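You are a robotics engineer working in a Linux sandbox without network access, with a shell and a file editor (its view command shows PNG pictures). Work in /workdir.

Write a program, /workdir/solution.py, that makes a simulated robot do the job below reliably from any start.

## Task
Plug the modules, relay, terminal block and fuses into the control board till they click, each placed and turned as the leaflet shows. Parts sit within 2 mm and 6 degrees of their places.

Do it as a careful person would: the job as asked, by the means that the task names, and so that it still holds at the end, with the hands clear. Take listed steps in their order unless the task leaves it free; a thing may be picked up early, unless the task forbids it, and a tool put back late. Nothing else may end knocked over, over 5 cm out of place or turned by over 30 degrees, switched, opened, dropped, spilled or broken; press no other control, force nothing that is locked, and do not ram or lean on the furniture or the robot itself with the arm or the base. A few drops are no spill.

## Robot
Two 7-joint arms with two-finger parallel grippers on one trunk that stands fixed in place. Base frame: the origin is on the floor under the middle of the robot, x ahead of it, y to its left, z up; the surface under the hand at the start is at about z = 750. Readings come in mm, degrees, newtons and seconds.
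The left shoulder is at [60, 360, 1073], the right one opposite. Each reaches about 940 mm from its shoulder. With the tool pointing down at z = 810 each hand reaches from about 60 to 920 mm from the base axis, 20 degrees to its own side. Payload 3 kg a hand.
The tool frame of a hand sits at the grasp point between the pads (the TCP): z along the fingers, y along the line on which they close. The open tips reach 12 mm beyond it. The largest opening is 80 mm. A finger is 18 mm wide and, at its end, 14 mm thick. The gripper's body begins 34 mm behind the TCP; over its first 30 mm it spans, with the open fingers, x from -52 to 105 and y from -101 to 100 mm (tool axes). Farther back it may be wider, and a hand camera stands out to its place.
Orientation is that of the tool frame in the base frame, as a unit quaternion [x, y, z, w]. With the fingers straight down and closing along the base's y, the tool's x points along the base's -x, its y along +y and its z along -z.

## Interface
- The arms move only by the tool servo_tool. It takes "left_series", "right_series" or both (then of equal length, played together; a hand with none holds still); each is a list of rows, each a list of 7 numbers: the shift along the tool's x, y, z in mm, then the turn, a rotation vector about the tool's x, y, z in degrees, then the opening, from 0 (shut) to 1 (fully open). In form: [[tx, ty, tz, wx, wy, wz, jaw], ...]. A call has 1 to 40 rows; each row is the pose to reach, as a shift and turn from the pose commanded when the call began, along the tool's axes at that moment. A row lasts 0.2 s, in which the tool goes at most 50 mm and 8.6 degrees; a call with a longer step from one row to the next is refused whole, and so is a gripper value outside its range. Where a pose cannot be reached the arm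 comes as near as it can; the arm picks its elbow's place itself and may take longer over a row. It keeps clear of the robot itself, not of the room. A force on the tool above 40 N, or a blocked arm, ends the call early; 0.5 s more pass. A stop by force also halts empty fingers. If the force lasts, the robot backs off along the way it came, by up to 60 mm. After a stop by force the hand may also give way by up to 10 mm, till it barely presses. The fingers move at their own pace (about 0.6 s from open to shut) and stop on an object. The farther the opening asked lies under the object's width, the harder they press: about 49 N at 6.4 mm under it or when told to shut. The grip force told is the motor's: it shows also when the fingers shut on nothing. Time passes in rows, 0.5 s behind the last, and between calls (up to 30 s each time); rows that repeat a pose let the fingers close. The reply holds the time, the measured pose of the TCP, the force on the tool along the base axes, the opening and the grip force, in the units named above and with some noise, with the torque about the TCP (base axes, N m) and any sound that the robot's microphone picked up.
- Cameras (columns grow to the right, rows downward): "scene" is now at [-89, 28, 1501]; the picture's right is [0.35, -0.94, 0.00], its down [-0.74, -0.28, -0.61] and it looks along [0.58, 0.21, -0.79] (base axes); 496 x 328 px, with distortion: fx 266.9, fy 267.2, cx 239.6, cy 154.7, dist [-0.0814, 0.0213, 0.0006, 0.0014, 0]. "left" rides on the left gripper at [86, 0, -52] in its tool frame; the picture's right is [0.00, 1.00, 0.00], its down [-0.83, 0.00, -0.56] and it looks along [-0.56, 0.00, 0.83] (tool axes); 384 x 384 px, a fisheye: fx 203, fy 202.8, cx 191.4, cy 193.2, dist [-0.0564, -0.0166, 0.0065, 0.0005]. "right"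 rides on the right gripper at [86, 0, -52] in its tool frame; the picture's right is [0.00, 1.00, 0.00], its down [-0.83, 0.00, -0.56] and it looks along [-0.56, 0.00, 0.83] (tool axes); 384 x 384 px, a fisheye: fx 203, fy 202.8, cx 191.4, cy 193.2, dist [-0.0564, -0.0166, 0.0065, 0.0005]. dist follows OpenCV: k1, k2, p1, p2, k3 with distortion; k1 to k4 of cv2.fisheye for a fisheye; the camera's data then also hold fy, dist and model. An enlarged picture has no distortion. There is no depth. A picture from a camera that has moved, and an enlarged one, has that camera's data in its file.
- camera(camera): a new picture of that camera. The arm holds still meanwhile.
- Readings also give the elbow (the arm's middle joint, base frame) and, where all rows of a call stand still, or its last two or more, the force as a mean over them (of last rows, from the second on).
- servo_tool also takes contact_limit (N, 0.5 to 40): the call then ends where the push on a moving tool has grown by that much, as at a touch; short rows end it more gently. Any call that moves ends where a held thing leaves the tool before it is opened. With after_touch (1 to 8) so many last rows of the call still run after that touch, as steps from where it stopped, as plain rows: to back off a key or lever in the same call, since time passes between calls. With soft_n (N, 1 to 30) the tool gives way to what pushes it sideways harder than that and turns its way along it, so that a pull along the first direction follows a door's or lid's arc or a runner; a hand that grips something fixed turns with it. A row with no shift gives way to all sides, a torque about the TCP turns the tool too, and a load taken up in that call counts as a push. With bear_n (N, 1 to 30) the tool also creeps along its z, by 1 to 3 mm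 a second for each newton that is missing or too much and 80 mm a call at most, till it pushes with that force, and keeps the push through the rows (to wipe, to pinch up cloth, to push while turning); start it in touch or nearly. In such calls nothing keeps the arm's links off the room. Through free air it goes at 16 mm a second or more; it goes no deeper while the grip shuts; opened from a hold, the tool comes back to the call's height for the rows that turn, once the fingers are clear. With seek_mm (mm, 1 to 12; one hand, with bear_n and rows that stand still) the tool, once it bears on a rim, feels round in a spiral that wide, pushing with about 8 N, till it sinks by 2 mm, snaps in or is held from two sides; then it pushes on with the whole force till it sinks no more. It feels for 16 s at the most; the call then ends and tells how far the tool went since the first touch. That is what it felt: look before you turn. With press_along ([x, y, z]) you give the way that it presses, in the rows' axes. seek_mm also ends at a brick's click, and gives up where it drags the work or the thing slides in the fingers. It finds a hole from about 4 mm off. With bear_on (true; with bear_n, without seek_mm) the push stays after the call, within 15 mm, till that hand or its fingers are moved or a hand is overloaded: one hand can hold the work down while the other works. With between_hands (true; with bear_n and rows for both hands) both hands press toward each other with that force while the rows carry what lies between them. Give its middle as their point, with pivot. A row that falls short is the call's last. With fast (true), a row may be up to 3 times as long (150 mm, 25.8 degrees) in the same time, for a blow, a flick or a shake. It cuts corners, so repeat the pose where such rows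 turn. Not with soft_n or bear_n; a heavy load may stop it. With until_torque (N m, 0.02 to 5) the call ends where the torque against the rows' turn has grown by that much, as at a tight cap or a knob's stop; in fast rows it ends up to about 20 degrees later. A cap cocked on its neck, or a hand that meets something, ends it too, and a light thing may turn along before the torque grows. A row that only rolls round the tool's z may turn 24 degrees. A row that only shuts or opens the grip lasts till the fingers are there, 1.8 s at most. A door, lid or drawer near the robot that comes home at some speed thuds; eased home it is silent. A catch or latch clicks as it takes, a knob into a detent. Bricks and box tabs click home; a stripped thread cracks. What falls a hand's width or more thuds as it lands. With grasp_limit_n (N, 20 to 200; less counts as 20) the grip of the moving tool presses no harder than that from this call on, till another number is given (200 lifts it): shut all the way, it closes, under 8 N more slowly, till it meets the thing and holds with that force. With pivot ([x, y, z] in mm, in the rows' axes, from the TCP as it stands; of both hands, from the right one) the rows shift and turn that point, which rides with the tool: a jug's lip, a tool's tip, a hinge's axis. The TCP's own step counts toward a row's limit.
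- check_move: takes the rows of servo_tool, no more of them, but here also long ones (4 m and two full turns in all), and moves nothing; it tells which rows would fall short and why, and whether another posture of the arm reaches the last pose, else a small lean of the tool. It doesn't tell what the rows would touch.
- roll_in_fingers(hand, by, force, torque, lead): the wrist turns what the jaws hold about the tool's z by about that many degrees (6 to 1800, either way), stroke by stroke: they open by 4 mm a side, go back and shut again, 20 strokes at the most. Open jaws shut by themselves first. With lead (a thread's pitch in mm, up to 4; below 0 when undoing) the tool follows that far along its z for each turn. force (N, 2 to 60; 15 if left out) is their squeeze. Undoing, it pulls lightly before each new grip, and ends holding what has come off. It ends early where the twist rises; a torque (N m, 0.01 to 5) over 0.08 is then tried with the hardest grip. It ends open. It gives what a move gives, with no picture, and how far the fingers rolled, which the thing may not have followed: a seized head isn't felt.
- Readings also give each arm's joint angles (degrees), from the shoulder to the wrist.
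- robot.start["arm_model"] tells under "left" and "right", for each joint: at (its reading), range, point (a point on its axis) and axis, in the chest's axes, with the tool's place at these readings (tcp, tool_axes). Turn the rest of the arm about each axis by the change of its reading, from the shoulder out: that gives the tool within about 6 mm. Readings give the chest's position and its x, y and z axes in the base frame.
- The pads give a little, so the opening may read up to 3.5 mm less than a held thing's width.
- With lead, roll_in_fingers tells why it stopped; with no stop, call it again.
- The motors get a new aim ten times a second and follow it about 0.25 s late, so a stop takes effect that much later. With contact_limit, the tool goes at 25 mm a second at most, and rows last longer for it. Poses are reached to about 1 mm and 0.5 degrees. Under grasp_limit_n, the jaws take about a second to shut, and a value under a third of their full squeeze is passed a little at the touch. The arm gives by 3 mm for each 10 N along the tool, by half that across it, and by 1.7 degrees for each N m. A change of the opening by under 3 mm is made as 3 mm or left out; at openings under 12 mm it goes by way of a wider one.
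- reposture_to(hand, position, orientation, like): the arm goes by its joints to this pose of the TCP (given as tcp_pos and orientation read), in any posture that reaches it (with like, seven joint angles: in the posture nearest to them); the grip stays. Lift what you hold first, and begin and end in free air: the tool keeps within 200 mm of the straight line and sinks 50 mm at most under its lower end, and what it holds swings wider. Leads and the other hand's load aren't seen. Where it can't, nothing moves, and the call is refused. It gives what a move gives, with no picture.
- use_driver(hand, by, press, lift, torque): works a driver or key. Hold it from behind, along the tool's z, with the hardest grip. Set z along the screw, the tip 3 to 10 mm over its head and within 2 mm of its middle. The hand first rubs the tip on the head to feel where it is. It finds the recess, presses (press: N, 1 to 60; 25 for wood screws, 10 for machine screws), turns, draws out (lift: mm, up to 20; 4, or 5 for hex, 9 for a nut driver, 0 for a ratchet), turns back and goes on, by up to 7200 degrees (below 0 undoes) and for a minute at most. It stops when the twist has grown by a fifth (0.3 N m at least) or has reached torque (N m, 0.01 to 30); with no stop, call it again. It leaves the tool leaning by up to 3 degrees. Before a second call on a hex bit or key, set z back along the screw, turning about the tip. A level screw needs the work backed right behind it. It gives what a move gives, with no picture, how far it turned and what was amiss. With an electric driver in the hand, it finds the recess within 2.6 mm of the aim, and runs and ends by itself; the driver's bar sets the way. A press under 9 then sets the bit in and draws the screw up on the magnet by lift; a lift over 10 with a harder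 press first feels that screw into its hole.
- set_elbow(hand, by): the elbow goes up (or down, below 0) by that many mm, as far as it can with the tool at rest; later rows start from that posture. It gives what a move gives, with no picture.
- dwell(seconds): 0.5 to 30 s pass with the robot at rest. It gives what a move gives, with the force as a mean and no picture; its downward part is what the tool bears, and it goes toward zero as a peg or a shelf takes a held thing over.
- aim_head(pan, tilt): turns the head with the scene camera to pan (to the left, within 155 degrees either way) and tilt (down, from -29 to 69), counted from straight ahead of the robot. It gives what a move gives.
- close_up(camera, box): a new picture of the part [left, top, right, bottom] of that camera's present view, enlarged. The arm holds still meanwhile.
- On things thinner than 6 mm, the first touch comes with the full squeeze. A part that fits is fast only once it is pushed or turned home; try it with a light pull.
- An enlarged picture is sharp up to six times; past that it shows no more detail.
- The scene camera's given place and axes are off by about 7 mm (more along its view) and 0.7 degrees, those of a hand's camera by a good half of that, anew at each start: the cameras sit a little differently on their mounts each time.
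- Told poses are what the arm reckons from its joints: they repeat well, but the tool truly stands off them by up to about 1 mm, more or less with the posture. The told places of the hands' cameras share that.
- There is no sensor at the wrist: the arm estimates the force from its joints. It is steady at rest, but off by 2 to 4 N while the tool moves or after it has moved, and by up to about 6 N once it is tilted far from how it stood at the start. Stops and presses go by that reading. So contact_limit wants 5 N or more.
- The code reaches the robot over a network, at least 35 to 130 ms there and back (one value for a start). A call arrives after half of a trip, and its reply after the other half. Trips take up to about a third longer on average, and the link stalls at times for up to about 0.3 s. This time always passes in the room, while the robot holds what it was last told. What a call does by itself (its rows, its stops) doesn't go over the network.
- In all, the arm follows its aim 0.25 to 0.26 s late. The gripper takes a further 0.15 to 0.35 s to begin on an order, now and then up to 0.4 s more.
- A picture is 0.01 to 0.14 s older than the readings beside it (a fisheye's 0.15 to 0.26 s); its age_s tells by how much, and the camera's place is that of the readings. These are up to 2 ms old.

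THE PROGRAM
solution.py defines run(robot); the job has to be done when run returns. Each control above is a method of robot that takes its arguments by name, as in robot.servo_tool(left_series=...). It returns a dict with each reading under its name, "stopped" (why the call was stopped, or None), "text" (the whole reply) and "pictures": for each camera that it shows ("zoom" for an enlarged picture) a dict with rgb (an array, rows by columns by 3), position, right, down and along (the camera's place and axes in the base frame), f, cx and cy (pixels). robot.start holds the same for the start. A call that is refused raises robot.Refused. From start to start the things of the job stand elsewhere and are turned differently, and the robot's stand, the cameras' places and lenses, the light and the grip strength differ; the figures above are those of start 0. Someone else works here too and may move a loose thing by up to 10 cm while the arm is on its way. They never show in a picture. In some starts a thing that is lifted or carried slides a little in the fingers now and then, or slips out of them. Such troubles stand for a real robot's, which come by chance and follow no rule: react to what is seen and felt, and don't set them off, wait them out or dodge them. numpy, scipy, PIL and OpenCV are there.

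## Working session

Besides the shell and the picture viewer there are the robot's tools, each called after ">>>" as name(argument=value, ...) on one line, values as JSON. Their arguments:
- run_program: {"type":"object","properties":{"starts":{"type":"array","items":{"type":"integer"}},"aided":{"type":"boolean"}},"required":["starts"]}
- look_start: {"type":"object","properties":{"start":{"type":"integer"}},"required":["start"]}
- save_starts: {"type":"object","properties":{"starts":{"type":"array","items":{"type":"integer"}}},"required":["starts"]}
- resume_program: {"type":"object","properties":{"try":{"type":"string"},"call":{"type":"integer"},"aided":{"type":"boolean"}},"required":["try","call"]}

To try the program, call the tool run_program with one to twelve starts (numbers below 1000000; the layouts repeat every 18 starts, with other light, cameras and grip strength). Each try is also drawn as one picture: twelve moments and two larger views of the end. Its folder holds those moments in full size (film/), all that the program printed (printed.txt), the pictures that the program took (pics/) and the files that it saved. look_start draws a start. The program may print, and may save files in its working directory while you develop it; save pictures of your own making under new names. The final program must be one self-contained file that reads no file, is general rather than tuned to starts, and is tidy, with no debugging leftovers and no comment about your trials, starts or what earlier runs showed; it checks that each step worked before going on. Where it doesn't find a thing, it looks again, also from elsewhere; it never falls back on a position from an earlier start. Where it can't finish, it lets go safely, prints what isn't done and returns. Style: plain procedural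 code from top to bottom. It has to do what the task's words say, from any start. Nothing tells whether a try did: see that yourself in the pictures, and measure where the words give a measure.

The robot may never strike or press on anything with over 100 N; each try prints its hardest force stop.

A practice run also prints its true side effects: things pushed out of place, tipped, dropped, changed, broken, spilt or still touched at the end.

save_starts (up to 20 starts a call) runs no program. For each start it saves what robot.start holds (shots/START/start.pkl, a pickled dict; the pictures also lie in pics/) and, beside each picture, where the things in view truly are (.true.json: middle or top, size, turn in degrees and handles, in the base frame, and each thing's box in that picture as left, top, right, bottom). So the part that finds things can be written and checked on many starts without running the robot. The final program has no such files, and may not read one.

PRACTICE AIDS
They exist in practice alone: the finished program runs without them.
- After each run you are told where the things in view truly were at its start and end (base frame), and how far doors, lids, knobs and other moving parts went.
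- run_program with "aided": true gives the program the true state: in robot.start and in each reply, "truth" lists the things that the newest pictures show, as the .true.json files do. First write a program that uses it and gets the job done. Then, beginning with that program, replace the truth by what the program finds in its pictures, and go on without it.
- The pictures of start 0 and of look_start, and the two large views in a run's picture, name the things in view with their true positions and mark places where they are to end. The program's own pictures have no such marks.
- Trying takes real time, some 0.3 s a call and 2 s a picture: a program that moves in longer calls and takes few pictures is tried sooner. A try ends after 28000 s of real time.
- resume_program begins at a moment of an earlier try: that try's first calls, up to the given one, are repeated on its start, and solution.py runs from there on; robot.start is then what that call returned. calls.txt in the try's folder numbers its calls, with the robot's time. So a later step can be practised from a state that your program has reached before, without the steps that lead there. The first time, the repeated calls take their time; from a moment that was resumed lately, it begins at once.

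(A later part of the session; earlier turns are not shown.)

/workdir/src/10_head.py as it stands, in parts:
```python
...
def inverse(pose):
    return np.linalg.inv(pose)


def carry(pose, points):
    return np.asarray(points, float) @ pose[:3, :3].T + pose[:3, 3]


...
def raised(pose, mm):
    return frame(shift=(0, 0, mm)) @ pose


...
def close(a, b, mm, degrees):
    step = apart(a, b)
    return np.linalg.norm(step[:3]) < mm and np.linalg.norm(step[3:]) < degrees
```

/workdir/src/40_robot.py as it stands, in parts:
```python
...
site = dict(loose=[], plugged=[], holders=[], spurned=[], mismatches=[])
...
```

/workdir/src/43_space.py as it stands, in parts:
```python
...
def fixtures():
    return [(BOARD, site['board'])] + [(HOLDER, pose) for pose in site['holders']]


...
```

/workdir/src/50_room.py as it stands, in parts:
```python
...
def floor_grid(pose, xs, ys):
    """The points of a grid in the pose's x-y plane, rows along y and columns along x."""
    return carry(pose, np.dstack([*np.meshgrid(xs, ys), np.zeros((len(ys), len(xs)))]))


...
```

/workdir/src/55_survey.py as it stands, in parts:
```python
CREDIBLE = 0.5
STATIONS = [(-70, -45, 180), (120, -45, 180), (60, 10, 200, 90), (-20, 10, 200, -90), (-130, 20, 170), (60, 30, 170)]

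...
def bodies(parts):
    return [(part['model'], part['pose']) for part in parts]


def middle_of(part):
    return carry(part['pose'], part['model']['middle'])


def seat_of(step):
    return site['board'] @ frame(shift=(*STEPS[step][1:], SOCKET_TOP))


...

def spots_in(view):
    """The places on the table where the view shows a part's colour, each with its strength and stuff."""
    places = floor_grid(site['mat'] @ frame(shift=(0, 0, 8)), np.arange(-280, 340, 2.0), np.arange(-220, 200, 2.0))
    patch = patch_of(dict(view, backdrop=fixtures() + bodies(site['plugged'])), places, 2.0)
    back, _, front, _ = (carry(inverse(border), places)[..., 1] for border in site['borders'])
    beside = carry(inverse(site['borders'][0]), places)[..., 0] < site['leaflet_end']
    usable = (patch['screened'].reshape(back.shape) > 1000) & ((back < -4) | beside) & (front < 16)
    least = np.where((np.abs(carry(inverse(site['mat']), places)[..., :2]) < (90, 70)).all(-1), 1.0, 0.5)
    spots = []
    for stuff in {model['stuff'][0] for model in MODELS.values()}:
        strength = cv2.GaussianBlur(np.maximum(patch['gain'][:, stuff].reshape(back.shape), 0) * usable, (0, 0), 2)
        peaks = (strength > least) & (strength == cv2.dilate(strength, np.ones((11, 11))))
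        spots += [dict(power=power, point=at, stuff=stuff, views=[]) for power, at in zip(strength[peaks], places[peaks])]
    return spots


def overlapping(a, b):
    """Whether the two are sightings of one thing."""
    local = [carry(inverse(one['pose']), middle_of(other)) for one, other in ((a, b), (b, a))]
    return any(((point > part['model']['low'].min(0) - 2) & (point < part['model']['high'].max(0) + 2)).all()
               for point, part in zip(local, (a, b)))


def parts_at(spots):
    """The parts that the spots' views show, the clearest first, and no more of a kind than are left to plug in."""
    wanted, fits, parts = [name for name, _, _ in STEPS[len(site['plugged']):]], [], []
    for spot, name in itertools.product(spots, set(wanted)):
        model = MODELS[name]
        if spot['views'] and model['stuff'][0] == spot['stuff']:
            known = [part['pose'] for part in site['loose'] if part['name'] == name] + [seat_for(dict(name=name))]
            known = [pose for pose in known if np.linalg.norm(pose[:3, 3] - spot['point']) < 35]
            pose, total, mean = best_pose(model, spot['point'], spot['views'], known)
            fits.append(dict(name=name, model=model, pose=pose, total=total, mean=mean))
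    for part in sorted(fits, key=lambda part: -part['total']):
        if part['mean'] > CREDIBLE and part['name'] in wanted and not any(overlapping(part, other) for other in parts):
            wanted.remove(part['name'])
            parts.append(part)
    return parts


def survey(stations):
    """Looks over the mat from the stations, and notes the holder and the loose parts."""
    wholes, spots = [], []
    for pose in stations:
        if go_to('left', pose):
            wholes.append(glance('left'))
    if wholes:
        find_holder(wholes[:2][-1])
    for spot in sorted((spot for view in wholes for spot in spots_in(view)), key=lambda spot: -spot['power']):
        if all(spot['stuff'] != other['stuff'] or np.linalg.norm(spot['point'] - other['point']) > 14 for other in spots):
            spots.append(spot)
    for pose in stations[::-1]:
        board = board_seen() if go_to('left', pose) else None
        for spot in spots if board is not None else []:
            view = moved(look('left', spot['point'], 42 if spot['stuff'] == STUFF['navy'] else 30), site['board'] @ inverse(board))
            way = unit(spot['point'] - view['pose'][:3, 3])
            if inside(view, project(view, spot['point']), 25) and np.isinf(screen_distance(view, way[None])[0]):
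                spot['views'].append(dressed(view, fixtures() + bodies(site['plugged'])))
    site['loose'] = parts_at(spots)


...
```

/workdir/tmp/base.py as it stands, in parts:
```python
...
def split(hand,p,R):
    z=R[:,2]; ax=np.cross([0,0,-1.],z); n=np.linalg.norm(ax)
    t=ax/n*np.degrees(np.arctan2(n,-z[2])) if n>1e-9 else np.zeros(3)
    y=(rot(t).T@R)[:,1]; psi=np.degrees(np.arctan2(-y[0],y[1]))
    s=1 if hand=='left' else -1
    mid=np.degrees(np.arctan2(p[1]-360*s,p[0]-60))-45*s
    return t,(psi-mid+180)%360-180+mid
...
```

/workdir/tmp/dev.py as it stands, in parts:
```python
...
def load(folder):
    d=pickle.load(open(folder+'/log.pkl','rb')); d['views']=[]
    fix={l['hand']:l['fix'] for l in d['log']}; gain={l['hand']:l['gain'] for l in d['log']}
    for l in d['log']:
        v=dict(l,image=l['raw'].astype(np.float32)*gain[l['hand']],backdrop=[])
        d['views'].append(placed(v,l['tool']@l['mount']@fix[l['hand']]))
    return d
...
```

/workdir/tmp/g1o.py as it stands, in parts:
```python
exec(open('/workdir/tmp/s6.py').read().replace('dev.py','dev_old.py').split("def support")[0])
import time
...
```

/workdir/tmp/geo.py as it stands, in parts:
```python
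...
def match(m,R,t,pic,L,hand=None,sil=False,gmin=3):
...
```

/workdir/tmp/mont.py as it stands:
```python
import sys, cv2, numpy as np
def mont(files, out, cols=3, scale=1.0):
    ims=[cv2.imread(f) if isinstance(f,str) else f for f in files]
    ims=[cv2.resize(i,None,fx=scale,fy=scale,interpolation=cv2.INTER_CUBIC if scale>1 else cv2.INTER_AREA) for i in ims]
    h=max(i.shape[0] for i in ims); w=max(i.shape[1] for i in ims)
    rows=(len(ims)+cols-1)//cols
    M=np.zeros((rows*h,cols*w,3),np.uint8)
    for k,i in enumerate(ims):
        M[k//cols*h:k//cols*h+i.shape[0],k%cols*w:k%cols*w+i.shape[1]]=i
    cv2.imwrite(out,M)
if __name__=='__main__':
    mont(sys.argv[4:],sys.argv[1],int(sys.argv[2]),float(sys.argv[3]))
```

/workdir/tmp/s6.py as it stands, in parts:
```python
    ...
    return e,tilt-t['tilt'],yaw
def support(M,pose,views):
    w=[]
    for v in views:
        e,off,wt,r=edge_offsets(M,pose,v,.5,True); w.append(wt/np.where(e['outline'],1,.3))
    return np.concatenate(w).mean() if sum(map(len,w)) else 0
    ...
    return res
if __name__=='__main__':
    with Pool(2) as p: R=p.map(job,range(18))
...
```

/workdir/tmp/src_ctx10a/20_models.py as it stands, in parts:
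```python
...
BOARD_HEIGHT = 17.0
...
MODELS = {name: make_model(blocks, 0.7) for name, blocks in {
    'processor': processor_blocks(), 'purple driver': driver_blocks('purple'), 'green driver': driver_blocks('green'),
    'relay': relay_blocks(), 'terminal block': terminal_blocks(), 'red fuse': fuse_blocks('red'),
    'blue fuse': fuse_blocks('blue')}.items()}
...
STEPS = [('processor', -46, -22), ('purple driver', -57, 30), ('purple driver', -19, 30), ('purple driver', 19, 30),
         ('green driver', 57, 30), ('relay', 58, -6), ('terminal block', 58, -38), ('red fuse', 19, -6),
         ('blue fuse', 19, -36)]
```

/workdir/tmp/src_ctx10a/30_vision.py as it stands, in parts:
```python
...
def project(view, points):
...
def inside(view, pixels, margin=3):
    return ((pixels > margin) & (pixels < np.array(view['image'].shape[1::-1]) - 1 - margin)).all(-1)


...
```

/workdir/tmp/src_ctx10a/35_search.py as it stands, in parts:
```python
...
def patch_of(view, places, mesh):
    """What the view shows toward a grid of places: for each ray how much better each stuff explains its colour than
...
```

```bash
cd /workdir && cat src/35_search.py
```

```text
COMMON = [STUFF[name] for name in ('black', 'steel', 'cream', 'wood')]


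def grid_round(view, point, radius, count):
    """A square grid of places that faces the camera and covers a ball round the point, and its mesh in mm."""
    ticks = np.linspace(-radius, radius, count)
    offset = point - view['pose'][:3, 3]
    across = unit(np.cross(view['pose'][:3, 1], offset))
    return point + ticks[None, :, None] * across + ticks[:, None, None] * np.cross(unit(offset), across), ticks[1] - ticks[0]


def patch_of(view, places, mesh):
    """What the view shows toward a grid of places: for each ray how much better each stuff explains its colour than
    what would lie there anyway."""
    pixels = project(view, places)
    ways = unit(places - view['pose'][:3, 3]).reshape(-1, 3)
    colours, seen = sample(view, pixels).reshape(-1, 3), inside(view, pixels, 0).ravel()
    costs = misfit(colours, slice(None))
    plain = np.minimum(costs[:, BACKGROUND], costs[:, COMMON].min(1) + 0.7)
    for model, pose in view['backdrop']:
        plain = np.minimum(plain, costs[np.arange(len(costs)), stuff_along(model, pose, view, ways)[0]])
    gain = np.clip(plain[:, None] - costs, -2, 2) * seen[:, None]
    gain[:, BACKGROUND] = 0
    return dict(view=view, places=places, mesh=mesh, ways=ways, gain=gain,
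                screened=np.where(seen, screen_distance(view, ways), 0))


def evidence(model, pose, patches):
    """How well colours and edges bear the pose out: summed in square mm a view, and as a mean from -2 to 3."""
    total, area = 0.0, 1e-9
    for patch in patches:
        stuff, distance = stuff_along(model, pose, patch['view'], patch['ways'])
        hit = np.nonzero(distance < patch['screened'])[0]
        edges, _, weight, _ = edge_offsets(model, pose, patch['view'], 0.5, True)
        support = (weight / np.where(edges['outline'], 1, INNER_WEIGHT)).sum() / max(len(weight), 1)
        total += (patch['gain'][hit, stuff[hit]] + support).sum() * patch['mesh'] ** 2
        area += len(hit) * patch['mesh'] ** 2
    return total / len(patches), total / area


def nearest_point(eyes, ways, guess, pull):
    """The point nearest to all the rays, drawn lightly toward the guess."""
    across = np.eye(3) - ways[:, :, None] * ways[:, None, :]
    return np.linalg.solve(across.sum(0) + pull * np.eye(3), np.einsum('nij,nj->i', across, eyes) + pull * guess)


def slid(model, turn, point, patches):
    """The model in that turn, slid from the point to where the coarse patches show it best, and its score."""
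    pose = nudged(turn, np.r_[point - carry(turn, model['middle']), 0, 0, 0])
    score, eyes, ways = 0.0, [], []
    for patch in patches:
        places, count = patch['places'], len(patch['places'])
        drawn = stuff_along(model, pose, patch['view'], patch['ways'])[0].reshape(count, count)
        gain = np.pad(patch['gain'].reshape(count, count, -1), ((7, 7), (7, 7), (0, 0)))
        match = sum(cv2.matchTemplate(gain[..., k].copy(), (drawn == k).astype(np.float32), cv2.TM_CCORR)
                    for k in set(model['stuff']))
        row, column = np.array(np.unravel_index(match.argmax(), match.shape)) - 7
        eyes.append(patch['view']['pose'][:3, 3])
        ways.append(point + row * (places[1, 0] - places[0, 0]) + column * (places[0, 1] - places[0, 0]) - eyes[-1])
        score += match.max() * patch['mesh'] ** 2
    return score, nudged(pose, np.r_[nearest_point(np.array(eyes), unit(np.array(ways)), point, 0.01) - point, 0, 0, 0])


def distinct(scored, count, degrees):
    """The best few of the scored poses that differ from one another in their turn."""
    kept = []
    for _, pose in sorted(scored, key=lambda item: -item[0]):
        if len(kept) < count and all(np.linalg.norm(apart(pose, other)[3:]) > degrees for other in kept):
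            kept.append(pose)
    return kept


def rough_poses(model, point, views):
    """The likeliest ways in which the part may lie or lean near the point."""
    patches = [patch_of(view, *grid_round(view, point, model['radius'] + 4, 44)) for view in views]
    for patch in patches:
        patch['gain'][patch['screened'] < np.linalg.norm(point - patch['view']['pose'][:3, 3])] = 0
    sides = [(0, 0, 0), (180, 0, 0), (90, 0, 0), (-90, 0, 0), (0, 90, 0), (0, -90, 0)]
    lying = [slid(model, frame((0, 0, heading)) @ frame(side), point, patches)
             for side in sides for heading in range(0, 360, 15)]
    leaning = [slid(model, frame(lean) @ pose, point, patches) for pose in distinct(lying, 16, 25)
               for lean in ((30, 0, 0), (-30, 0, 0), (0, 30, 0), (0, -30, 0))]
    return distinct(lying, 7, 35) + distinct(leaning, 3, 35)


def twins(model, pose):
    """The pose turned by half turns about the part's own axes, which leave its outline much the same."""
    middle = frame(shift=(model['middle'] * EZ))
    return [pose @ middle @ frame(180 * axis) @ inverse(middle) for axis in (EX, EY)] + [pose @ frame((0, 0, 180))]


def settled(model, pose, views, reaches=(3, 2.5, 2, 1.5, 1.2, 1)):
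    return align(model, align(model, pose, views, reaches)[0], views, (0.8, 0.6, 0.4), sharp=True)[0]


def dressed(view, things):
    """The view with known things in it, which hide what is behind them and account for their own colours."""
    return dict(view, backdrop=things, screens=view['screens'] + [(pose, m['low'], m['high']) for m, pose in things])


def best_pose(model, point, views, known=()):
    """The pose near the point that suits the views best, with its summed and its mean evidence."""
    patches = [patch_of(view, *grid_round(view, point, model['radius'] + 10, 150)) for view in views]
    poses = [settled(model, pose, views) for pose in [*known, *rough_poses(model, point, views)]]
    best = max(poses, key=lambda pose: evidence(model, pose, patches))
    best = max([best] + [settled(model, twin, views) for twin in twins(model, best)[:2]],
               key=lambda pose: evidence(model, pose, patches))
    best = max([best, twins(model, best)[2]], key=lambda pose: evidence(model, pose, patches))
    return best, *evidence(model, best, patches)
```

```bash
cd /workdir && cat > tmp/v9.py <<'P'
import pickle,sys,numpy as np,cv2
run=sys.argv[1]; L=pickle.load(open(f'/workdir/runs/{run}/log.pkl','rb'))['log']
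if len(sys.argv)==4 and sys.argv[2]=='t':
    a,b=map(float,sys.argv[3].split(':')); print([(k,round(v['clock']),v['hand'][0],round(v['f']),round(v['tool'][2,3])) for k,v in enumerate(L) if a<v['clock']<b]); sys.exit()
ims=[cv2.resize(np.clip(L[int(k)]['raw']*L[int(k)]['gain'],0,255).astype(np.uint8),(384,384)) for k in sys.argv[2:]]
while len(ims)%3: ims.append(ims[0]*0)
cv2.imwrite('/workdir/tmp/v9.png',np.vstack([np.hstack(ims[i:i+3]) for i in range(0,len(ims),3)])[...,::-1])
P
python3 tmp/v9.py 039_start65 159 161 182 183 226 248
```

```text
(no output)
```

View /workdir/tmp/v9.png

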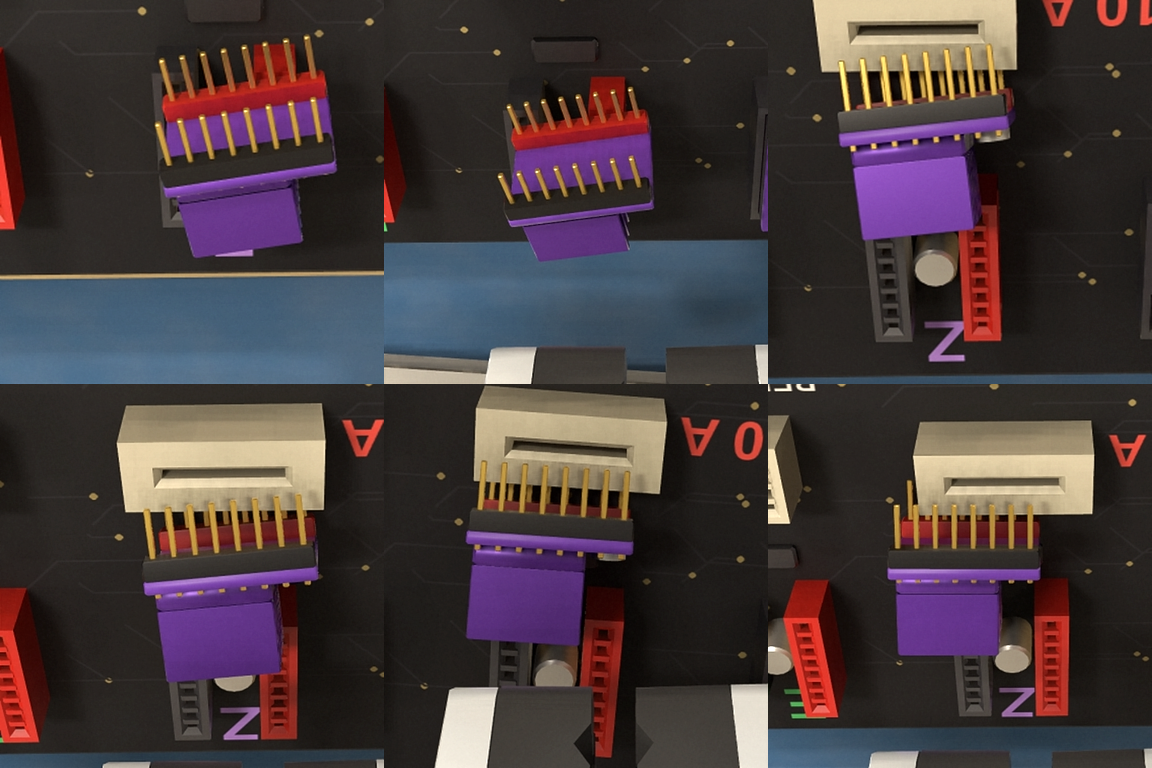

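```bash
cd /workdir && python3 - <<'P'
import glob,re
for f in sorted(glob.glob('runs/0[23]*/said.txt')):
    L=open(f).read().split('\n'); out=[]; head=''
    for k,l in enumerate(L):
        if l.startswith('====='): head=l[6:]
        m=re.match(r'plan (\w+) (\w+) .*\[([-\d.]+),([-\d.]+),([-\d.]+)\]$',l)
        if m:
            x,y,z=map(float,m.groups()[2:])
            if abs(x)<80 and abs(y)<52 and z<60: out.append(f'{head}:{m[2]}({x:.0f},{y:.0f},{z:.0f})')
    if out: print(f[5:-9],out[:8])
P
grep -c LOST runs/03[2-9]*/said.txt | awk -F: '{n++; s+=$2; if($2>0)k++} END{print n,s,k}'; grep -h LOST runs/03[2-9]*/said.txt | cut -c1-40 | tr '\n' ';'; sed -n 1,60p src/20_models.py | grep -n "BOARD" ; grep -n "BOARD" src/20_models.py
```

```text
023_start1 ['red fuse 737:plug(18,-7,27)', 'red fuse 862:drag(24,-0,25)', 'red fuse 890:drag(26,2,25)', 'red fuse 922:move(13,2,20)', 'red fuse 953:move(26,2,24)', 'red fuse 991:plug(20,-12,31)', 'red fuse 991:plug(23,-5,28)']
023_start7 ['processor 116:plug(-46,-19,29)']
024_start2 ['green driver 646:plug(57,28,34)', 'green driver 716:plug(56,28,34)', 'red fuse 1086:plug(19,-7,34)', 'red fuse 1149:plug(19,-7,33)', 'red fuse 1215:plug(19,-7,32)', 'red fuse 1283:move(19,-7,31)', 'red fuse 1317:move(19,-6,31)', 'red fuse 1347:move(19,-6,31)']
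024_start4 ['blue fuse 777:plug(20,-37,32)', 'blue fuse 837:plug(19,-36,30)']
025_start14 ['blue fuse 996:move(17,-36,32)', 'blue fuse 1189:plug(21,-36,31)', 'blue fuse 1269:plug(18,-36,30)']
025_start2 ['red fuse 946:plug(18,-6,31)', 'red fuse 1171:drag(-1,-5,10)', 'red fuse 1200:drag(-1,-6,9)', 'red fuse 1200:drag(1,-6,8)', 'red fuse 1200:drag(2,-6,10)', 'red fuse 1258:drag(2,-8,9)']
025_start5 ['processor 120:plug(-46,-19,30)', 'processor 159:plug(-46,-18,29)', 'processor 190:plug(-46,-19,29)', 'processor 227:plug(-47,-19,30)', 'processor 257:plug(-46,-18,29)']
026_start17 ['relay 679:plug(57,-12,34)']
026_start6 ['purple driver 270:plug(-18,30,31)', 'purple driver 335:move(36,11,28)', 'purple driver 431:move(74,14,17)', 'purple driver 534:move(77,5,22)', 'purple driver 534:move(77,1,25)', 'purple driver 610:move(77,4,24)', 'purple driver 610:give(77,4,26)', 'purple driver 707:plug(-19,30,31)']
026_start8 ['purple driver 453:move(40,14,22)', 'relay 765:plug(56,-11,33)', 'relay 779:plug(58,-10,34)', 'relay 779:move(58,-10,33)', 'relay 828:move(58,-20,28)', 'relay 828:move(57,-25,30)']
026_start9 ['relay 636:plug(61,-7,30)']
032_start22 ['purple driver 315:plug(-19,30,31)']
032_start28 ['terminal block 931:plug(59,-39,29)']
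032_start32 ['purple driver 365:plug(-19,31,32)']
034_start51 ['green driver 674:plug(57,30,32)']
039_start65 ['purple driver 625:drag(24,41,16)', 'purple driver 625:drag(20,25,33)', 'purple driver 696:drag(15,22,15)', 'purple driver 750:drag(12,19,13)', 'purple driver 792:drag(13,18,14)', 'purple driver 875:drag(23,13,21)', 'purple driver 931:move(22,7,27)']
42 13 9
LOST [62.7,-35.6,89.7] 0.2 unplanned;LOST [239.5,-115.2,27.1] 0.0 False;LOST [263.2,-132.8,13.2] 0.4 False;LOST [60.8,13.8,88.9] 0.0 unplanned;LOST [135.6,-122.8,28.4] 0.8 False;LOST [141.6,-113.9,13.3] 0.0 False;LOST [119.7,-116.,27.5] 0.0 False;LOST [55.8,-32.9,116.7] 0.0 unplanned;LOST [120.2,-110.3,99.2] 0.0 unplanned;LOST [-9.6,9.9,116.3] 0.0 unplanned;LOST [21.6,23.1,117.8] 0.0 unplanned;LOST [54.,-96.,106.2] 0.0 unplanned;LOST [52.5,-78.4,111.2] 0.0 unplanned;130:BOARD_HEIGHT = 17.0
132:BOARD = make_model(board_blocks(), 1.5)
```

```bash
cd /workdir && grep -n "^def " tmp/dev.py; sed -n '/^def load/,/^def [a-k]/p' tmp/dev.py | head -20; python3 tmp/v9.py 039_start65 t 575:935; grep -n "survey\|=====" runs/026_start6/said.txt runs/026_start8/said.txt runs/025_start2/said.txt runs/023_start1/said.txt | grep -A1 survey | grep "=====" | cut -c6-70 | tr '\n' ';'
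```

```text
8:def oldview(l,he=np.zeros(6),wb=(1,1,1)):
13:def draw(model,pose,view,s=2,gam=0.8,im=None):
19:def fit_dims(blocks,p,free,items,spacing,reaches,sharp=True,prior=1.0,verbose=True):
49:def load(folder):
56:def tagged(d,start): return [v for v in d['views'] if (v['tag'] or '').startswith(start)]
58:def data(s): return load('/workdir/runs/%s_start%d'%('014' if s<9 else '015',s))
def load(folder):
    d=pickle.load(open(folder+'/log.pkl','rb')); d['views']=[]
    fix={l['hand']:l['fix'] for l in d['log']}; gain={l['hand']:l['gain'] for l in d['log']}
    for l in d['log']:
        v=dict(l,image=l['raw'].astype(np.float32)*gain[l['hand']],backdrop=[])
        d['views'].append(placed(v,l['tool']@l['mount']@fix[l['hand']]))
    return d
def tagged(d,start): return [v for v in d['views'] if (v['tag'] or '').startswith(start)]

def data(s): return load('/workdir/runs/%s_start%d'%('014' if s<9 else '015',s))
[(154, 576, 'l', 1151, 882), (155, 581, 'l', 858, 856), (156, 599, 'l', 712, 815), (157, 599, 'l', 464, 815), (158, 622, 'l', 923, 833), (159, 641, 'l', 1177, 863), (160, 673, 'l', 1179, 876), (161, 678, 'l', 879, 832), (162, 691, 'l', 203, 932), (163, 692, 'l', 203, 932), (164, 692, 'l', 311, 932), (165, 692, 'l', 506, 932), (166, 692, 'l', 1057, 932), (167, 692, 'l', 983, 932), (168, 692, 'l', 714, 932), (169, 692, 'l', 1184, 932), (170, 692, 'l', 533, 932), (171, 692, 'l', 1182, 932), (172, 692, 'l', 384, 932), (173, 696, 'l', 350, 932), (174, 696, 'l', 453, 932), (175, 696, 'l', 995, 932), (176, 696, 'l', 1069, 932), (177, 696, 'l', 217, 932), (178, 696, 'l', 742, 932), (179, 696, 'l', 200, 932), (180, 696, 'l', 754, 932), (181, 696, 'l', 229, 932), (182, 729, 'l', 1179, 861), (183, 734, 'l', 910, 816), (184, 745, 'l', 203, 932), (185, 747, 'l', 203, 933),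 (186, 747, 'l', 314, 933), (187, 747, 'l', 507, 933), (188, 747, 'l', 1069, 933), (189, 747, 'l', 998, 933), (190, 747, 'l', 706, 933), (191, 747, 'l', 1184, 933), (192, 747, 'l', 527, 933), (193, 747, 'l', 1184, 933), (194, 747, 'l', 391, 933), (195, 750, 'l', 350, 932), (196, 750, 'l', 443, 932), (197, 750, 'l', 984, 931), (198, 750, 'l', 1057, 931), (199, 750, 'l', 217, 931), (200, 750, 'l', 742, 931), (201, 750, 'l', 200, 931), (202, 750, 'l', 744, 931), (203, 750, 'l', 228, 931), (204, 784, 'l', 1184, 859), (205, 788, 'l', 203, 932), (206, 790, 'l', 203, 932), (207, 790, 'l', 309, 932), (208, 790, 'l', 500, 932), (209, 790, 'l', 1065, 932), (210, 790, 'l', 993, 932), (211, 790, 'l', 715, 932), (212, 790, 'l', 1182, 932), (213, 790, 'l', 540, 932), (214, 790, 'l', 1182, 932), (215, 790, 'l', 387, 932), (216, 792, 'l', 350, 932), (217, 792, 'l', 449, 932), (218, 792, 'l', 984, 932), (219, 792, 'l', 1057, 932), (220, 792, 'l', 217, 932), (221, 792, 'l', 742, 932), (222, 792, 'l', 201, 932), (223, 792, 'l', 742, 932), (224, 792, 'l', 229, 932), (225, 825, 'l', 1174, 858), (226, 830, 'l', 938, 816), (227, 870, 'l', 203, 932), (228, 872, 'l', 203, 932), (229, 872, 'l', 307, 932), (230, 872, 'l', 493, 932), (231, 872, 'l', 1075, 932), (232, 872, 'l', 1014, 932), (233, 872, 'l', 715, 932), (234, 872, 'l', 1184, 932), (235, 872, 'l', 533, 932), (236, 872, 'l', 1184, 932), (237, 872, 'l', 384, 932), (238, 875, 'l', 350, 932), (239, 875, 'l', 439, 932), (240, 875, 'l', 970, 932), (241, 875, 'l', 1042, 932), (242, 875, 'l', 215, 932), (243, 875, 'l', 736, 932), (244, 875, 'l', 200, 932), (245, 875, 'l', 742, 932), (246, 875, 'l', 228, 932), (247, 908, 'l', 1179, 867), (248, 913, 'l', 908, 827), (249, 926, 'l', 203, 933), (250, 928, 'l', 203, 932), (251, 928, 'l', 311, 932), (252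, 928, 'l', 500, 932), (253, 928, 'l', 1067, 932), (254, 928, 'l', 1002, 932), (255, 928, 'l', 707, 932), (256, 928, 'l', 1184, 932), (257, 928, 'l', 527, 932), (258, 928, 'l', 1184, 932), (259, 928, 'l', 381, 932), (260, 931, 'l', 350, 932), (261, 931, 'l', 449, 932), (262, 931, 'l', 984, 932), (263, 931, 'l', 1053, 932), (264, 931, 'l', 216, 932), (265, 931, 'l', 736, 932), (266, 931, 'l', 200, 932), (267, 931, 'l', 742, 932), (268, 931, 'l', 228, 932)]
026_start6/said.txt:3:===== in the way None;026_start6/said.txt:59:===== purple driver 280;026_start6/said.txt:88:===== purple driver 431;026_start6/said.txt:94:===== purple driver 534;026_start6/said.txt:103:===== purple driver 610;026_start6/said.txt:128:===== purple driver 718;026_start8/said.txt:3:===== in the way None;026_start8/said.txt:36:===== purple driver 210;026_start8/said.txt:83:===== purple driver 453;026_start8/said.txt:153:===== relay 779;026_start8/said.txt:163:===== relay 828;025_start2/said.txt:3:===== in the way None;025_start2/said.txt:20:===== purple driver 114;025_start2/said.txt:57:===== purple driver 269;025_start2/said.txt:237:===== red fuse 1023;025_start2/said.txt:242:===== red fuse 1100;025_start2/said.txt:247:===== red fuse 1171;025_start2/said.txt:251:===== red fuse 1200;025_start2/said.txt:260:===== red fuse 1240;025_start2/said.txt:263:===== red fuse 1258;025_start2/said.txt:267:===== red fuse 1282;023_start1/said.txt:3:===== in the way None;023_start1/said.txt:128:===== terminal block 550;023_start1/said.txt:188:===== red fuse 764;023_start1/said.txt:191:===== red fuse 782;023_start1/said.txt:194:===== red fuse 802;023_start1/said.txt:197:===== red fuse 822;023_start1/said.txt:200:===== red fuse 842;023_start1/said.txt:203:===== red fuse 862;023_start1/said.txt:210:===== red fuse 890;023_start1/said.txt:217:=====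 red fuse 922;023_start1/said.txt:225:===== red fuse 953;
```

```bash
cd /workdir && cp -r src tmp/src_ctx11a && python3 - <<'P'
f='src/55_survey.py'; s=open(f).read()
old=s[s.index("def spots_in(view):"):s.index("def overlapping(a, b):")]
new='''def spots_in(view, height, xs, ys):
    """The places at that height over the mat where the view shows a part's colour, each with its strength and stuff."""
    places = floor_grid(raised(site['mat'], height), np.arange(*xs, 2.0), np.arange(*ys, 2.0))
    patch = patch_of(dict(view, backdrop=fixtures() + bodies(site['plugged'])), places, 2.0)
    back, _, front, _ = (carry(inverse(border), places)[..., 1] for border in site['borders'])
    beside = carry(inverse(site['borders'][0]), places)[..., 0] < site['leaflet_end']
    usable = (patch['screened'].reshape(back.shape) > 1000) & ((back < -4) | beside) & (front < 16)
    least = np.where((np.abs(carry(inverse(site['mat']), places)[..., :2]) < (90, 70)).all(-1), 1.0, 0.5)
    spots = []
    for stuff in {model['stuff'][0] for model in MODELS.values()}:
        strength = cv2.GaussianBlur(np.maximum(patch['gain'][:, stuff].reshape(back.shape), 0) * usable, (0, 0), 2)
        peaks = (strength > least) & (strength == cv2.dilate(strength, np.ones((11, 11))))
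        spots += [dict(power=power, point=at, stuff=stuff, views=[]) for power, at in zip(strength[peaks], places[peaks])]
    return spots


def sunk(part):
    """Whether the sighting would put the part inside the board."""
    return (np.abs(carry(inverse(site['mat']), middle_of(part))) < (78, 48, BOARD_HEIGHT - 2)).all()


'''
s=s.replace(old,new)
s=s.replace("""STATIONS = [""","""LAYERS = [(8, (-280, 340), (-220, 200)), (29, (-84, 85), (-54, 55))]
STATIONS = [""")
s=s.replace("""    for spot in sorted((spot for view in wholes for spot in spots_in(view)), key=lambda spot: -spot['power']):
""","""    sighted = [spot for view in wholes for layer in LAYERS for spot in spots_in(view, *layer)]
    for spot in sorted(sighted, key=lambda spot: -spot['power']):
""")
s=s.replace("""        if part['mean'] > CREDIBLE and part['name'] in wanted and not any(overlapping(part, other) for other in parts):
""","""        credible = part['mean'] > CREDIBLE and not sunk(part)
        if credible and part['name'] in wanted and not any(overlapping(part, other) for other in parts):
""")
open(f,'w').write(s)
P
cat > tmp/rs.py <<'P'
# replay surveys of a logged run: rs.py RUN  (optionally t0 t1)
exec(open('/workdir/tmp/s6.py').read().split("def support")[0])
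import time,re
def surveys(run):
    d=load('/workdir/runs/'+run); V=d['views']; out=[]; k=0
    while k<len(V)-3:
        if 'dist' in V[k] and 'dist' in V[k+1] and 'dist' not in V[k+2] and 'dist' not in V[k-1] or (k<12 and 'dist' in V[k] and 'dist' in V[k+1] and 'dist' not in V[k+2] and V[k]['clock']>15 and V[k]['hand']=='left'):
            j=k+2
            while j<len(V) and any(np.linalg.norm(V[j]['tool'][:3,3]-w['tool'][:3,3])<6 for w in V[k:k+2]) and 'dist' not in V[j]: j+=1
            if j>k+4: out.append((V[k:k+2],V[k+2:j]))
            k=j
        else: k+=1
    return d,out
def replay(d,sv):
    global go_to,glance,look
    wholes,crops=sv; S=d['site']; site.update({k:S[k] for k in ('board','mat','borders','holders')}); site['leaflet_end']=S.get('leaflet_end',-900)
    tag=wholes[0]['tag']; n=int(tag.split()[0]) if tag[0].isdigit() else 0
    site['plugged']=[dict(name=nm,model=MODELS[nm],pose=seat_of(k)) for k,(nm,_,_) in enumerate(STEPS[:n])]; site['loose']=[]
    cur=[0]
    def go_to(h,p): cur[0]=p; return True
    def glance(h): return wholes[cur[0]]
    def look(h,point,radius):
        C=[v for v in crops if np.linalg.norm(v['tool'][:3,3]-wholes[cur[0]]['tool'][:3,3])<6]
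        if radius>100: return C[0]
        ok=[v for v in C if inside(v,project(v,point),60)]
        return max(ok,key=lambda v:(v is not C[0],-np.linalg.norm(project(v,point)-192)/v['f'])) if ok else wholes[cur[0]]
    t=time.time(); survey([0,1])
    return '%d %s %.0fs: '%(wholes[0]['clock'],tag,time.time()-t)+' '.join('%s%s m%.1f'%(p['name'][:3],str(carry(inverse(site['mat']),middle_of(p)).round().astype(int).tolist()).replace(' ',''),p['mean']) for p in site['loose'])
if __name__=='__main__':
    if os.environ.get('OLD'): LAYERS[1:]=[]; sunk=lambda p:False
    d,SV=surveys(sys.argv[1]); a,b=(map(float,sys.argv[2:4])) if len(sys.argv)>2 else (0,1e9)
    def job(sv): return replay(d,sv)
    with Pool(2) as p: print('\n'.join(p.map(job,[sv for sv in SV if a<sv[0][0]['clock']<b],1)))
P
echo old; OLD=1 python3 tmp/rs.py 039_start65 400 1060; echo new; python3 tmp/rs.py 039_start65 400 1060
```

```text
old
424 2 purple driver 17s: ter[38,-144,5] m2.2 rel[117,-134,7] m2.3 pur[-220,8,6] m2.0 red[247,-122,1] m2.4 blu[108,35,6] m2.4 gre[185,-165,6] m1.3 pur[24,41,15] m0.7
690 3 purple driver 15s: ter[38,-144,6] m2.5 rel[117,-134,7] m2.3 red[247,-122,1] m2.3 blu[108,35,6] m2.4 gre[185,-165,5] m1.2 pur[15,22,15] m0.9
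745 3 purple driver 16s: ter[38,-144,4] m2.6 rel[117,-134,5] m2.4 red[247,-122,1] m2.4 blu[108,36,6] m2.5 gre[185,-165,6] m1.3 pur[14,24,11] m0.7
788 3 purple driver 15s: ter[38,-144,5] m2.6 rel[117,-135,7] m2.3 red[246,-122,2] m2.4 blu[108,35,6] m2.4 gre[185,-165,7] m1.2 pur[15,23,17] m0.5
870 3 purple driver 15s: ter[38,-144,5] m2.6 rel[117,-134,7] m2.4 red[247,-122,1] m2.3 blu[108,35,6] m2.4 gre[185,-165,6] m1.3 pur[21,15,22] m0.8
926 3 purple driver 15s: ter[38,-144,6] m2.5 rel[117,-134,7] m2.3 red[247,-122,1] m2.4 blu[108,35,7] m2.4 gre[185,-165,7] m1.2 pur[32,20,14] m0.6
1043 3 purple driver 15s: ter[38,-144,5] m2.5 rel[117,-134,6] m2.3 pur[125,5,6] m2.1 red[247,-122,0] m2.3 blu[106,36,6] m2.5 gre[185,-165,5] m1.1
new
424 2 purple driver 20s: ter[38,-144,5] m2.2 rel[117,-134,7] m2.3 pur[15,27,32] m1.8 pur[-220,8,6] m2.0 red[247,-122,1] m2.4 blu[108,35,6] m2.4 gre[185,-165,6] m1.3
690 3 purple driver 18s: ter[38,-144,6] m2.5 rel[117,-134,7] m2.3 pur[18,8,28] m2.2 red[247,-122,1] m2.3 blu[108,35,6] m2.4 gre[185,-165,5] m1.2
745 3 purple driver 19s: ter[38,-144,4] m2.6 rel[117,-134,5] m2.4 red[247,-122,1] m2.4 blu[108,36,6] m2.5 gre[185,-165,6] m1.3 pur[23,11,22] m1.6
788 3 purple driver 20s: ter[38,-144,5] m2.6 rel[117,-135,7] m2.3 pur[20,8,27] m2.2 red[246,-122,2] m2.4 blu[108,35,6] m2.4 gre[185,-165,7] m1.2
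870 3 purple driver 26s: ter[38,-144,5] m2.6 rel[117,-134,7] m2.4 red[247,-122,1] m2.3 blu[108,35,6] m2.4 gre[185,-165,6] m1.3 pur[28,9,27] m1.4
926 3 purple driver 23s: ter[38,-144,6] m2.5 rel[117,-134,7] m2.3 pur[22,7,27] m2.2 red[247,-122,1] m2.4 blu[108,35,7] m2.4 gre[185,-165,7] m1.2
1043 3 purple driver 18s: ter[38,-144,5] m2.5 rel[117,-134,6] m2.3 pur[125,5,6] m2.1 red[247,-122,0] m2.3 blu[106,36,6] m2.5 gre[185,-165,5] m1.1
```

```bash
cd /workdir && cat > tmp/rs2.py <<'P'
exec(open('/workdir/tmp/rs.py').read().split("if __name__")[0])
def job(run):
    global sunk
    d,SV=surveys(run); out=[]
    for sv in SV[:int(os.environ.get('N',1))]:
        res=[]
        for old in (0,1):
            keepL,keepS=list(LAYERS),sunk
            if old: LAYERS[1:]=[]; sunk=lambda p:False
            txt=replay(d,sv); res.append((txt,[(p['name'],p['pose']) for p in site['loose']])); LAYERS[:]=keepL; sunk=keepS
        same=len(res[0][1])==len(res[1][1]) and all(any(n==m and close(p,q,3,15) for m,q in res[1][1]) for n,p in res[0][1])
        out.append(f'{run} same {len(res[0][1])} {res[0][0].split(":")[0]}' if same else f'{run}\n  new {res[0][0]}\n  old {res[1][0]}')
    return '\n'.join(out) or run+' none'
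with Pool(2,maxtasksperchild=1) as p: print('\n'.join(p.map(job,sys.argv[1:],1)))
P
timeout 570 python3 tmp/rs2.py $(ls runs | grep -E "^(038|034)_" | head -18)
```

```text
034_start36 same 9 18 first 30s
034_start37 same 9 21 first 29s
034_start38 same 9 20 first 33s
034_start39 same 9 19 first 32s
034_start40 same 9 18 first 27s
034_start41 same 9 20 first 31s
034_start42 same 9 19 first 25s
034_start44 same 9 17 first 27s
034_start45 same 9 17 first 39s
034_start47 same 9 20 first 32s
034_start50 none
034_start51 same 9 17 first 33s
038_start46 same 9 21 first 30s
038_start48 same 9 19 first 30s
038_start49 same 9 18 first 29s
038_start52 same 9 19 first 31s
038_start53 same 9 19 first 27s
038_start54 same 9 18 first 28s
```

```bash
cd /workdir; timeout 250 python3 tmp/rs.py 025_start2 1150 1290 2>&1 | tail -6;  timeout 200 python3 tmp/rs.py 026_start6 400 620 2>&1 | tail -4; timeout 100 python3 tmp/rs.py 023_start1 840 960 2>&1 | tail -5
```

```text
1195 7 red fuse 3s: blu[83,-65,9] m1.7
1236 7 red fuse 5s: blu[83,-66,11] m1.7
1239 7 red fuse 3s: blu[83,-65,10] m1.9
1277 7 red fuse 3s: blu[83,-65,10] m1.7
1282 7 red fuse 2s: blu[82,-65,10] m1.8
425 2 purple driver 19s: ter[12,-158,6] m2.6 rel[112,50,7] m2.4 pur[-172,2,6] m2.1 pur[77,4,24] m1.9 blu[-172,-89,-2] m2.6 gre[262,-148,10] m1.6 red[173,37,6] m2.5
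487 2 purple driver 19s: ter[12,-158,6] m2.6 rel[112,49,7] m2.4 pur[-171,1,7] m2.1 pur[77,4,24] m1.8 gre[264,-148,7] m1.6 blu[-172,-89,-2] m2.3 red[173,37,7] m2.5
604 2 purple driver 19s: ter[12,-158,5] m2.6 rel[112,50,7] m2.3 pur[-172,2,6] m2.1 gre[264,-148,8] m1.9 pur[77,4,24] m1.8 blu[-172,-90,-1] m2.5 red[173,38,7] m2.5
841 7 red fuse 6s: red[18,-6,30] m2.4 blu[104,14,8] m2.3
886 7 red fuse 7s: red[19,-6,30] m2.3 blu[105,13,9] m2.3
916 7 red fuse 6s: red[18,-5,29] m2.3 blu[104,14,7] m2.3
948 7 red fuse 6s: red[18,-6,31] m2.2 blu[104,14,7] m1.7
```

```bash
cd /workdir && python3 tmp/v9.py 025_start2 t 1160:1240 | cut -c1-900; grep -n -A3 "red fuse 1171\|red fuse 1200" runs/025_start2/said.txt | cut -c1-140
```

```text
[(348, 1161, 'l', 377, 952), (349, 1161, 'l', 1087, 953), (350, 1161, 'l', 1087, 953), (351, 1161, 'l', 1119, 953), (352, 1166, 'l', 435, 952), (353, 1166, 'l', 876, 952), (354, 1166, 'l', 890, 952), (355, 1166, 'l', 1179, 952), (356, 1170, 'l', 298, 933), (357, 1170, 'l', 960, 932), (358, 1170, 'l', 859, 932), (359, 1170, 'l', 888, 932), (360, 1171, 'l', 351, 932), (361, 1171, 'l', 591, 933), (362, 1171, 'l', 598, 933), (363, 1171, 'l', 1077, 933), (364, 1192, 'l', 1179, 852), (365, 1195, 'l', 203, 932), (366, 1197, 'l', 203, 932), (367, 1197, 'l', 304, 932), (368, 1197, 'l', 980, 932), (369, 1197, 'l', 898, 932), (370, 1197, 'l', 859, 932), (371, 1200, 'l', 353, 933), (372, 1200, 'l', 594, 933), (373, 1200, 'l', 1079, 933), (374, 1200, 'l', 571, 933), (375, 1218, 'l', 1162, 854), (376, 1222, 'l', 993, 811), (377, 1226, 'l', 1162, 853), (378, 1233, 'l', 1182, 852), (379, 1236, 'l', 203,
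247:===== red fuse 1171
248-plan left drag [8.6,-27.6,0.,-101.7] 0 [-0.7,-5.1,10.]
249-locate [-0.2,0.6,-0.3,-0.5,-1.,0.1] m0.0 a0.37 low 0.2 tilt 88
250-survey 2 ['bl', 're']
251:===== red fuse 1200
252-plan left drag [14.5,-3.9,0.,75.] 0 [-1.,-5.6,9.1]
253-locate [-0.3,-0.2,-0.3,-0.4,-0.4,0.4] m0.8 a0.36 low -0.7 tilt 86
254-locate [-0.6,1.5,-3.8,-2.5,117.,125.1] m1.9 a0.35 low -1.7 tilt 4
```

```bash
cd /workdir && python3 tmp/v9.py 025_start2 364 367 369 370 371 374
```

```text
(no output)
```

View /workdir/tmp/v9.png

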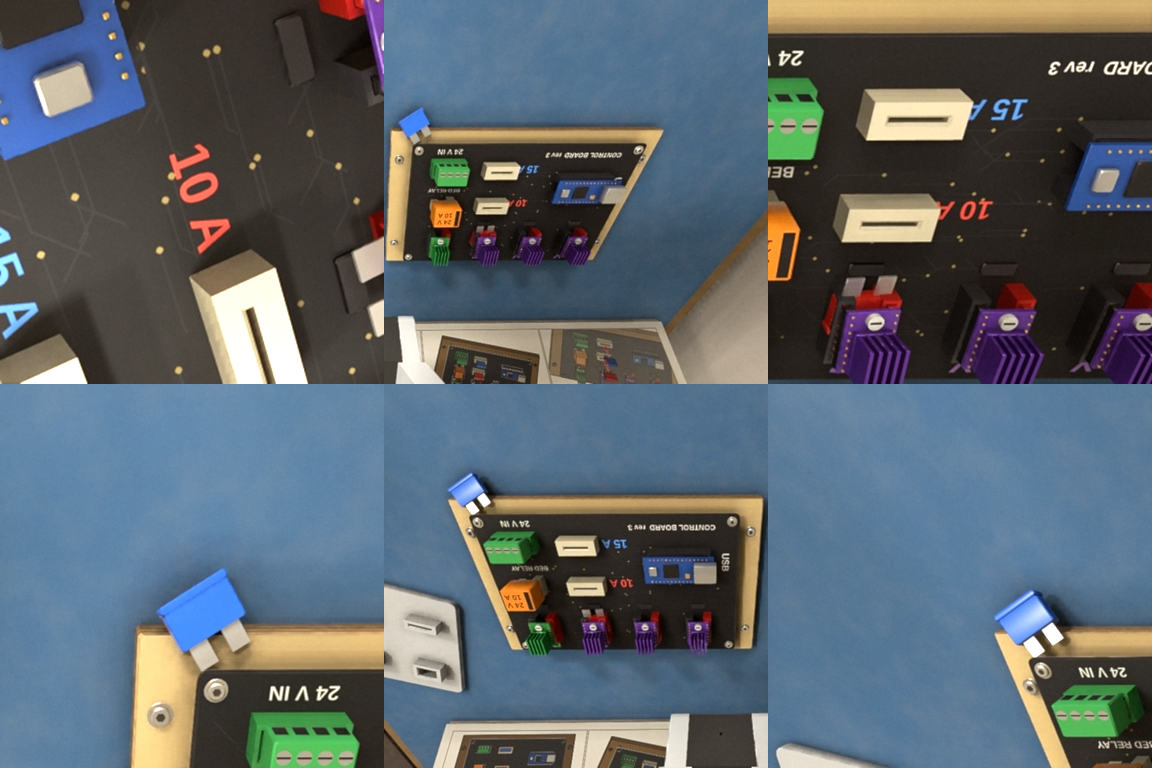

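```bash
cd /workdir && grep -n "press_along" runs/039_start83/calls.txt | cut -c1-900 | head -2; grep -c . runs/039_start83/calls.txt; sed -n 1,3p runs/039_start83/calls.txt | cut -c1-200
```

```text
793
1 0.0 s camera
2 2.5 s reposture_to
3 5.5 s reposture_to
```

```bash
cd /workdir && python3 - <<'P'
import pickle
T=pickle.load(open('runs/039_start83/log.pkl','rb'))['txt']
for k,t in enumerate(T):
    if 'press_along' in t[2]: print(k,t[2],t[3][:700]); print(T[k-1][3][:60]); break
P
sed -n 45,75p runs/039_start83/calls.txt | tr '\n' ';'
```

```text
15 {'bear_n': 5.0, 'press_along': [-0.0042039937941044, 0.2266152845202943, 0.9739752765126871]} clock: 71.3
left_tcp_pos: [604.4, 148.2, 767.6]
left_orientation: [-0.001, 0.993, -0.115, -0.003]
left_wrist_force: [1.4, 0.6, -0.4]
left_ft_torque: [0.1, 0.24, 0.09]
left_finger_gap: 4.0
left_gripper_force: 0.1
left_joint angles: [16.2, 35.4, 4.5, 119.5, 25.8, 23.0, -3.8]
left_elbow: [298.0, 284.1, 1282.9]
right_tcp_pos: [399.8, -299.9, 1110.9]
right_orientation: [-0.002, 1.0, -0.001, 0.002]
right_wrist_force: [-0.7, 0.6, 1.7]
right_ft_torque: [-0.01, 0.03, -0.01]
right_finger_gap: 80.0
right_gripper_force: 0.2
right_joint angles: [10.0, -38.6, 0.1, 148.6, 0.0, 69.8, 9.8]
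right_elbow: [-71.0, -382.9, 1371.1]
left joints allow a turn about the tool's z of: [260.0, -140.0]
chest position: [0.
clock: 68.3
left_tcp_pos: [644.7, 170.8, 781.8]
left_orienta
45 24.8 s close_up;46 24.8 s close_up;47 24.9 s close_up;48 57.1 s reposture_to;49 59.0 s servo_tool;50 59.0 s close_up;51 62.4 s servo_tool;52 62.5 s close_up;53 64.9 s servo_tool;54 66.8 s servo_tool;55 68.3 s servo_tool;56 71.3 s servo_tool;57 72.2 s servo_tool;58 73.4 s servo_tool;59 75.0 s reposture_to;60 75.1 s camera;61 77.2 s reposture_to;62 77.2 s camera;63 77.5 s close_up;64 77.6 s close_up;65 77.7 s close_up;66 77.7 s close_up;67 77.8 s close_up;68 77.8 s close_up;69 77.9 s close_up;70 77.9 s close_up;71 78.0 s close_up;72 78.0 s close_up;73 78.1 s close_up;74 78.1 s close_up;75 78.2 s close_up;
```

```bash
cd /workdir && cat > solution.py <<'P'
import numpy as np
from scipy.spatial.transform import Rotation
def run(robot):
    R=Rotation.from_quat(robot.start['left_orientation']).as_matrix()
    rows=[[*map(float,R.T@(s*np.array([-39,-22.5,0]))),0,0,0,0.05] for s in np.linspace(0,1,12)]
    r=robot.servo_tool(left_series=rows,bear_n=5.0,press_along=(-R[2]).tolist(),contact_limit=15)
    print(robot.start['clock'],robot.start['left_tcp_pos'],r['clock'],r['left_tcp_pos'],r['stopped'],r['left_wrist_force'])
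P
```

```text
(no output)
```

>>> resume_program(try="039_start83", call=55)

```text
start 83: the program ran to its end; ended at 71 s after 1 calls; force stops 0; side effects: none; picture: runs/040_start83/film.png
truly, at the start (base frame, mm): purple driver module middle [604.0, 498.0, 759.0], turned 137.0 degrees; purple driver module middle [433.0, 339.0, 759.0], turned 171.0 degrees; purple driver module middle [522.0, 371.0, 759.0], turned -117.0 degrees; green driver module middle [433.0, 96.0, 759.0], turned -133.0 degrees; processor module middle [480.0, 301.0, 760.0], turned 80.0 degrees; red blade fuse middle [475.0, 34.0, 754.0], turned -166.0 degrees; orange relay middle [463.0, 164.0, 760.0], turned 17.0 degrees; terminal block middle [453.0, 242.0, 758.0], turned -115.0 degrees; glue bottle cap middle [570.0, -170.0, 901.0], turned -90.0 degrees; parts holder middle [587.0, 90.0, 759.0], turned -90.0 degrees; glue bottle middle [570.0, -170.0, 821.0], turned -90.0 degrees
truly, at the end (base frame, mm): purple driver module middle [604.0, 498.0, 759.0], turned 137.0 degrees; purple driver module middle [433.0, 339.0, 759.0], turned 171.0 degrees; purple driver module middle [522.0, 371.0, 759.0], turned -117.0 degrees; green driver module middle [433.0, 96.0, 759.0], turned -133.0 degrees; processor module middle [480.0, 301.0, 760.0], turned 80.0 degrees; red blade fuse middle [475.0, 34.0, 754.0], turned -166.0 degrees; orange relay middle [463.0, 164.0, 760.0], turned 17.0 degrees; terminal block middle [453.0, 242.0, 758.0], turned -115.0 degrees; parts holder middle [587.0, 90.0, 759.0], turned -90.0 degrees; control board leaflet middle [806.0, 264.0, 885.0], turned -97.0 degrees; glue bottle cap middle [570.0, -170.0, 901.0], turned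 -90.0 degrees; glue bottle middle [570.0, -170.0, 821.0], turned -90.0 degrees
68.3 [644.5, 170.7, 781.6] 71.3 [604.4, 148.3, 768.2] None [1.6, 0.5, -0.7]
```

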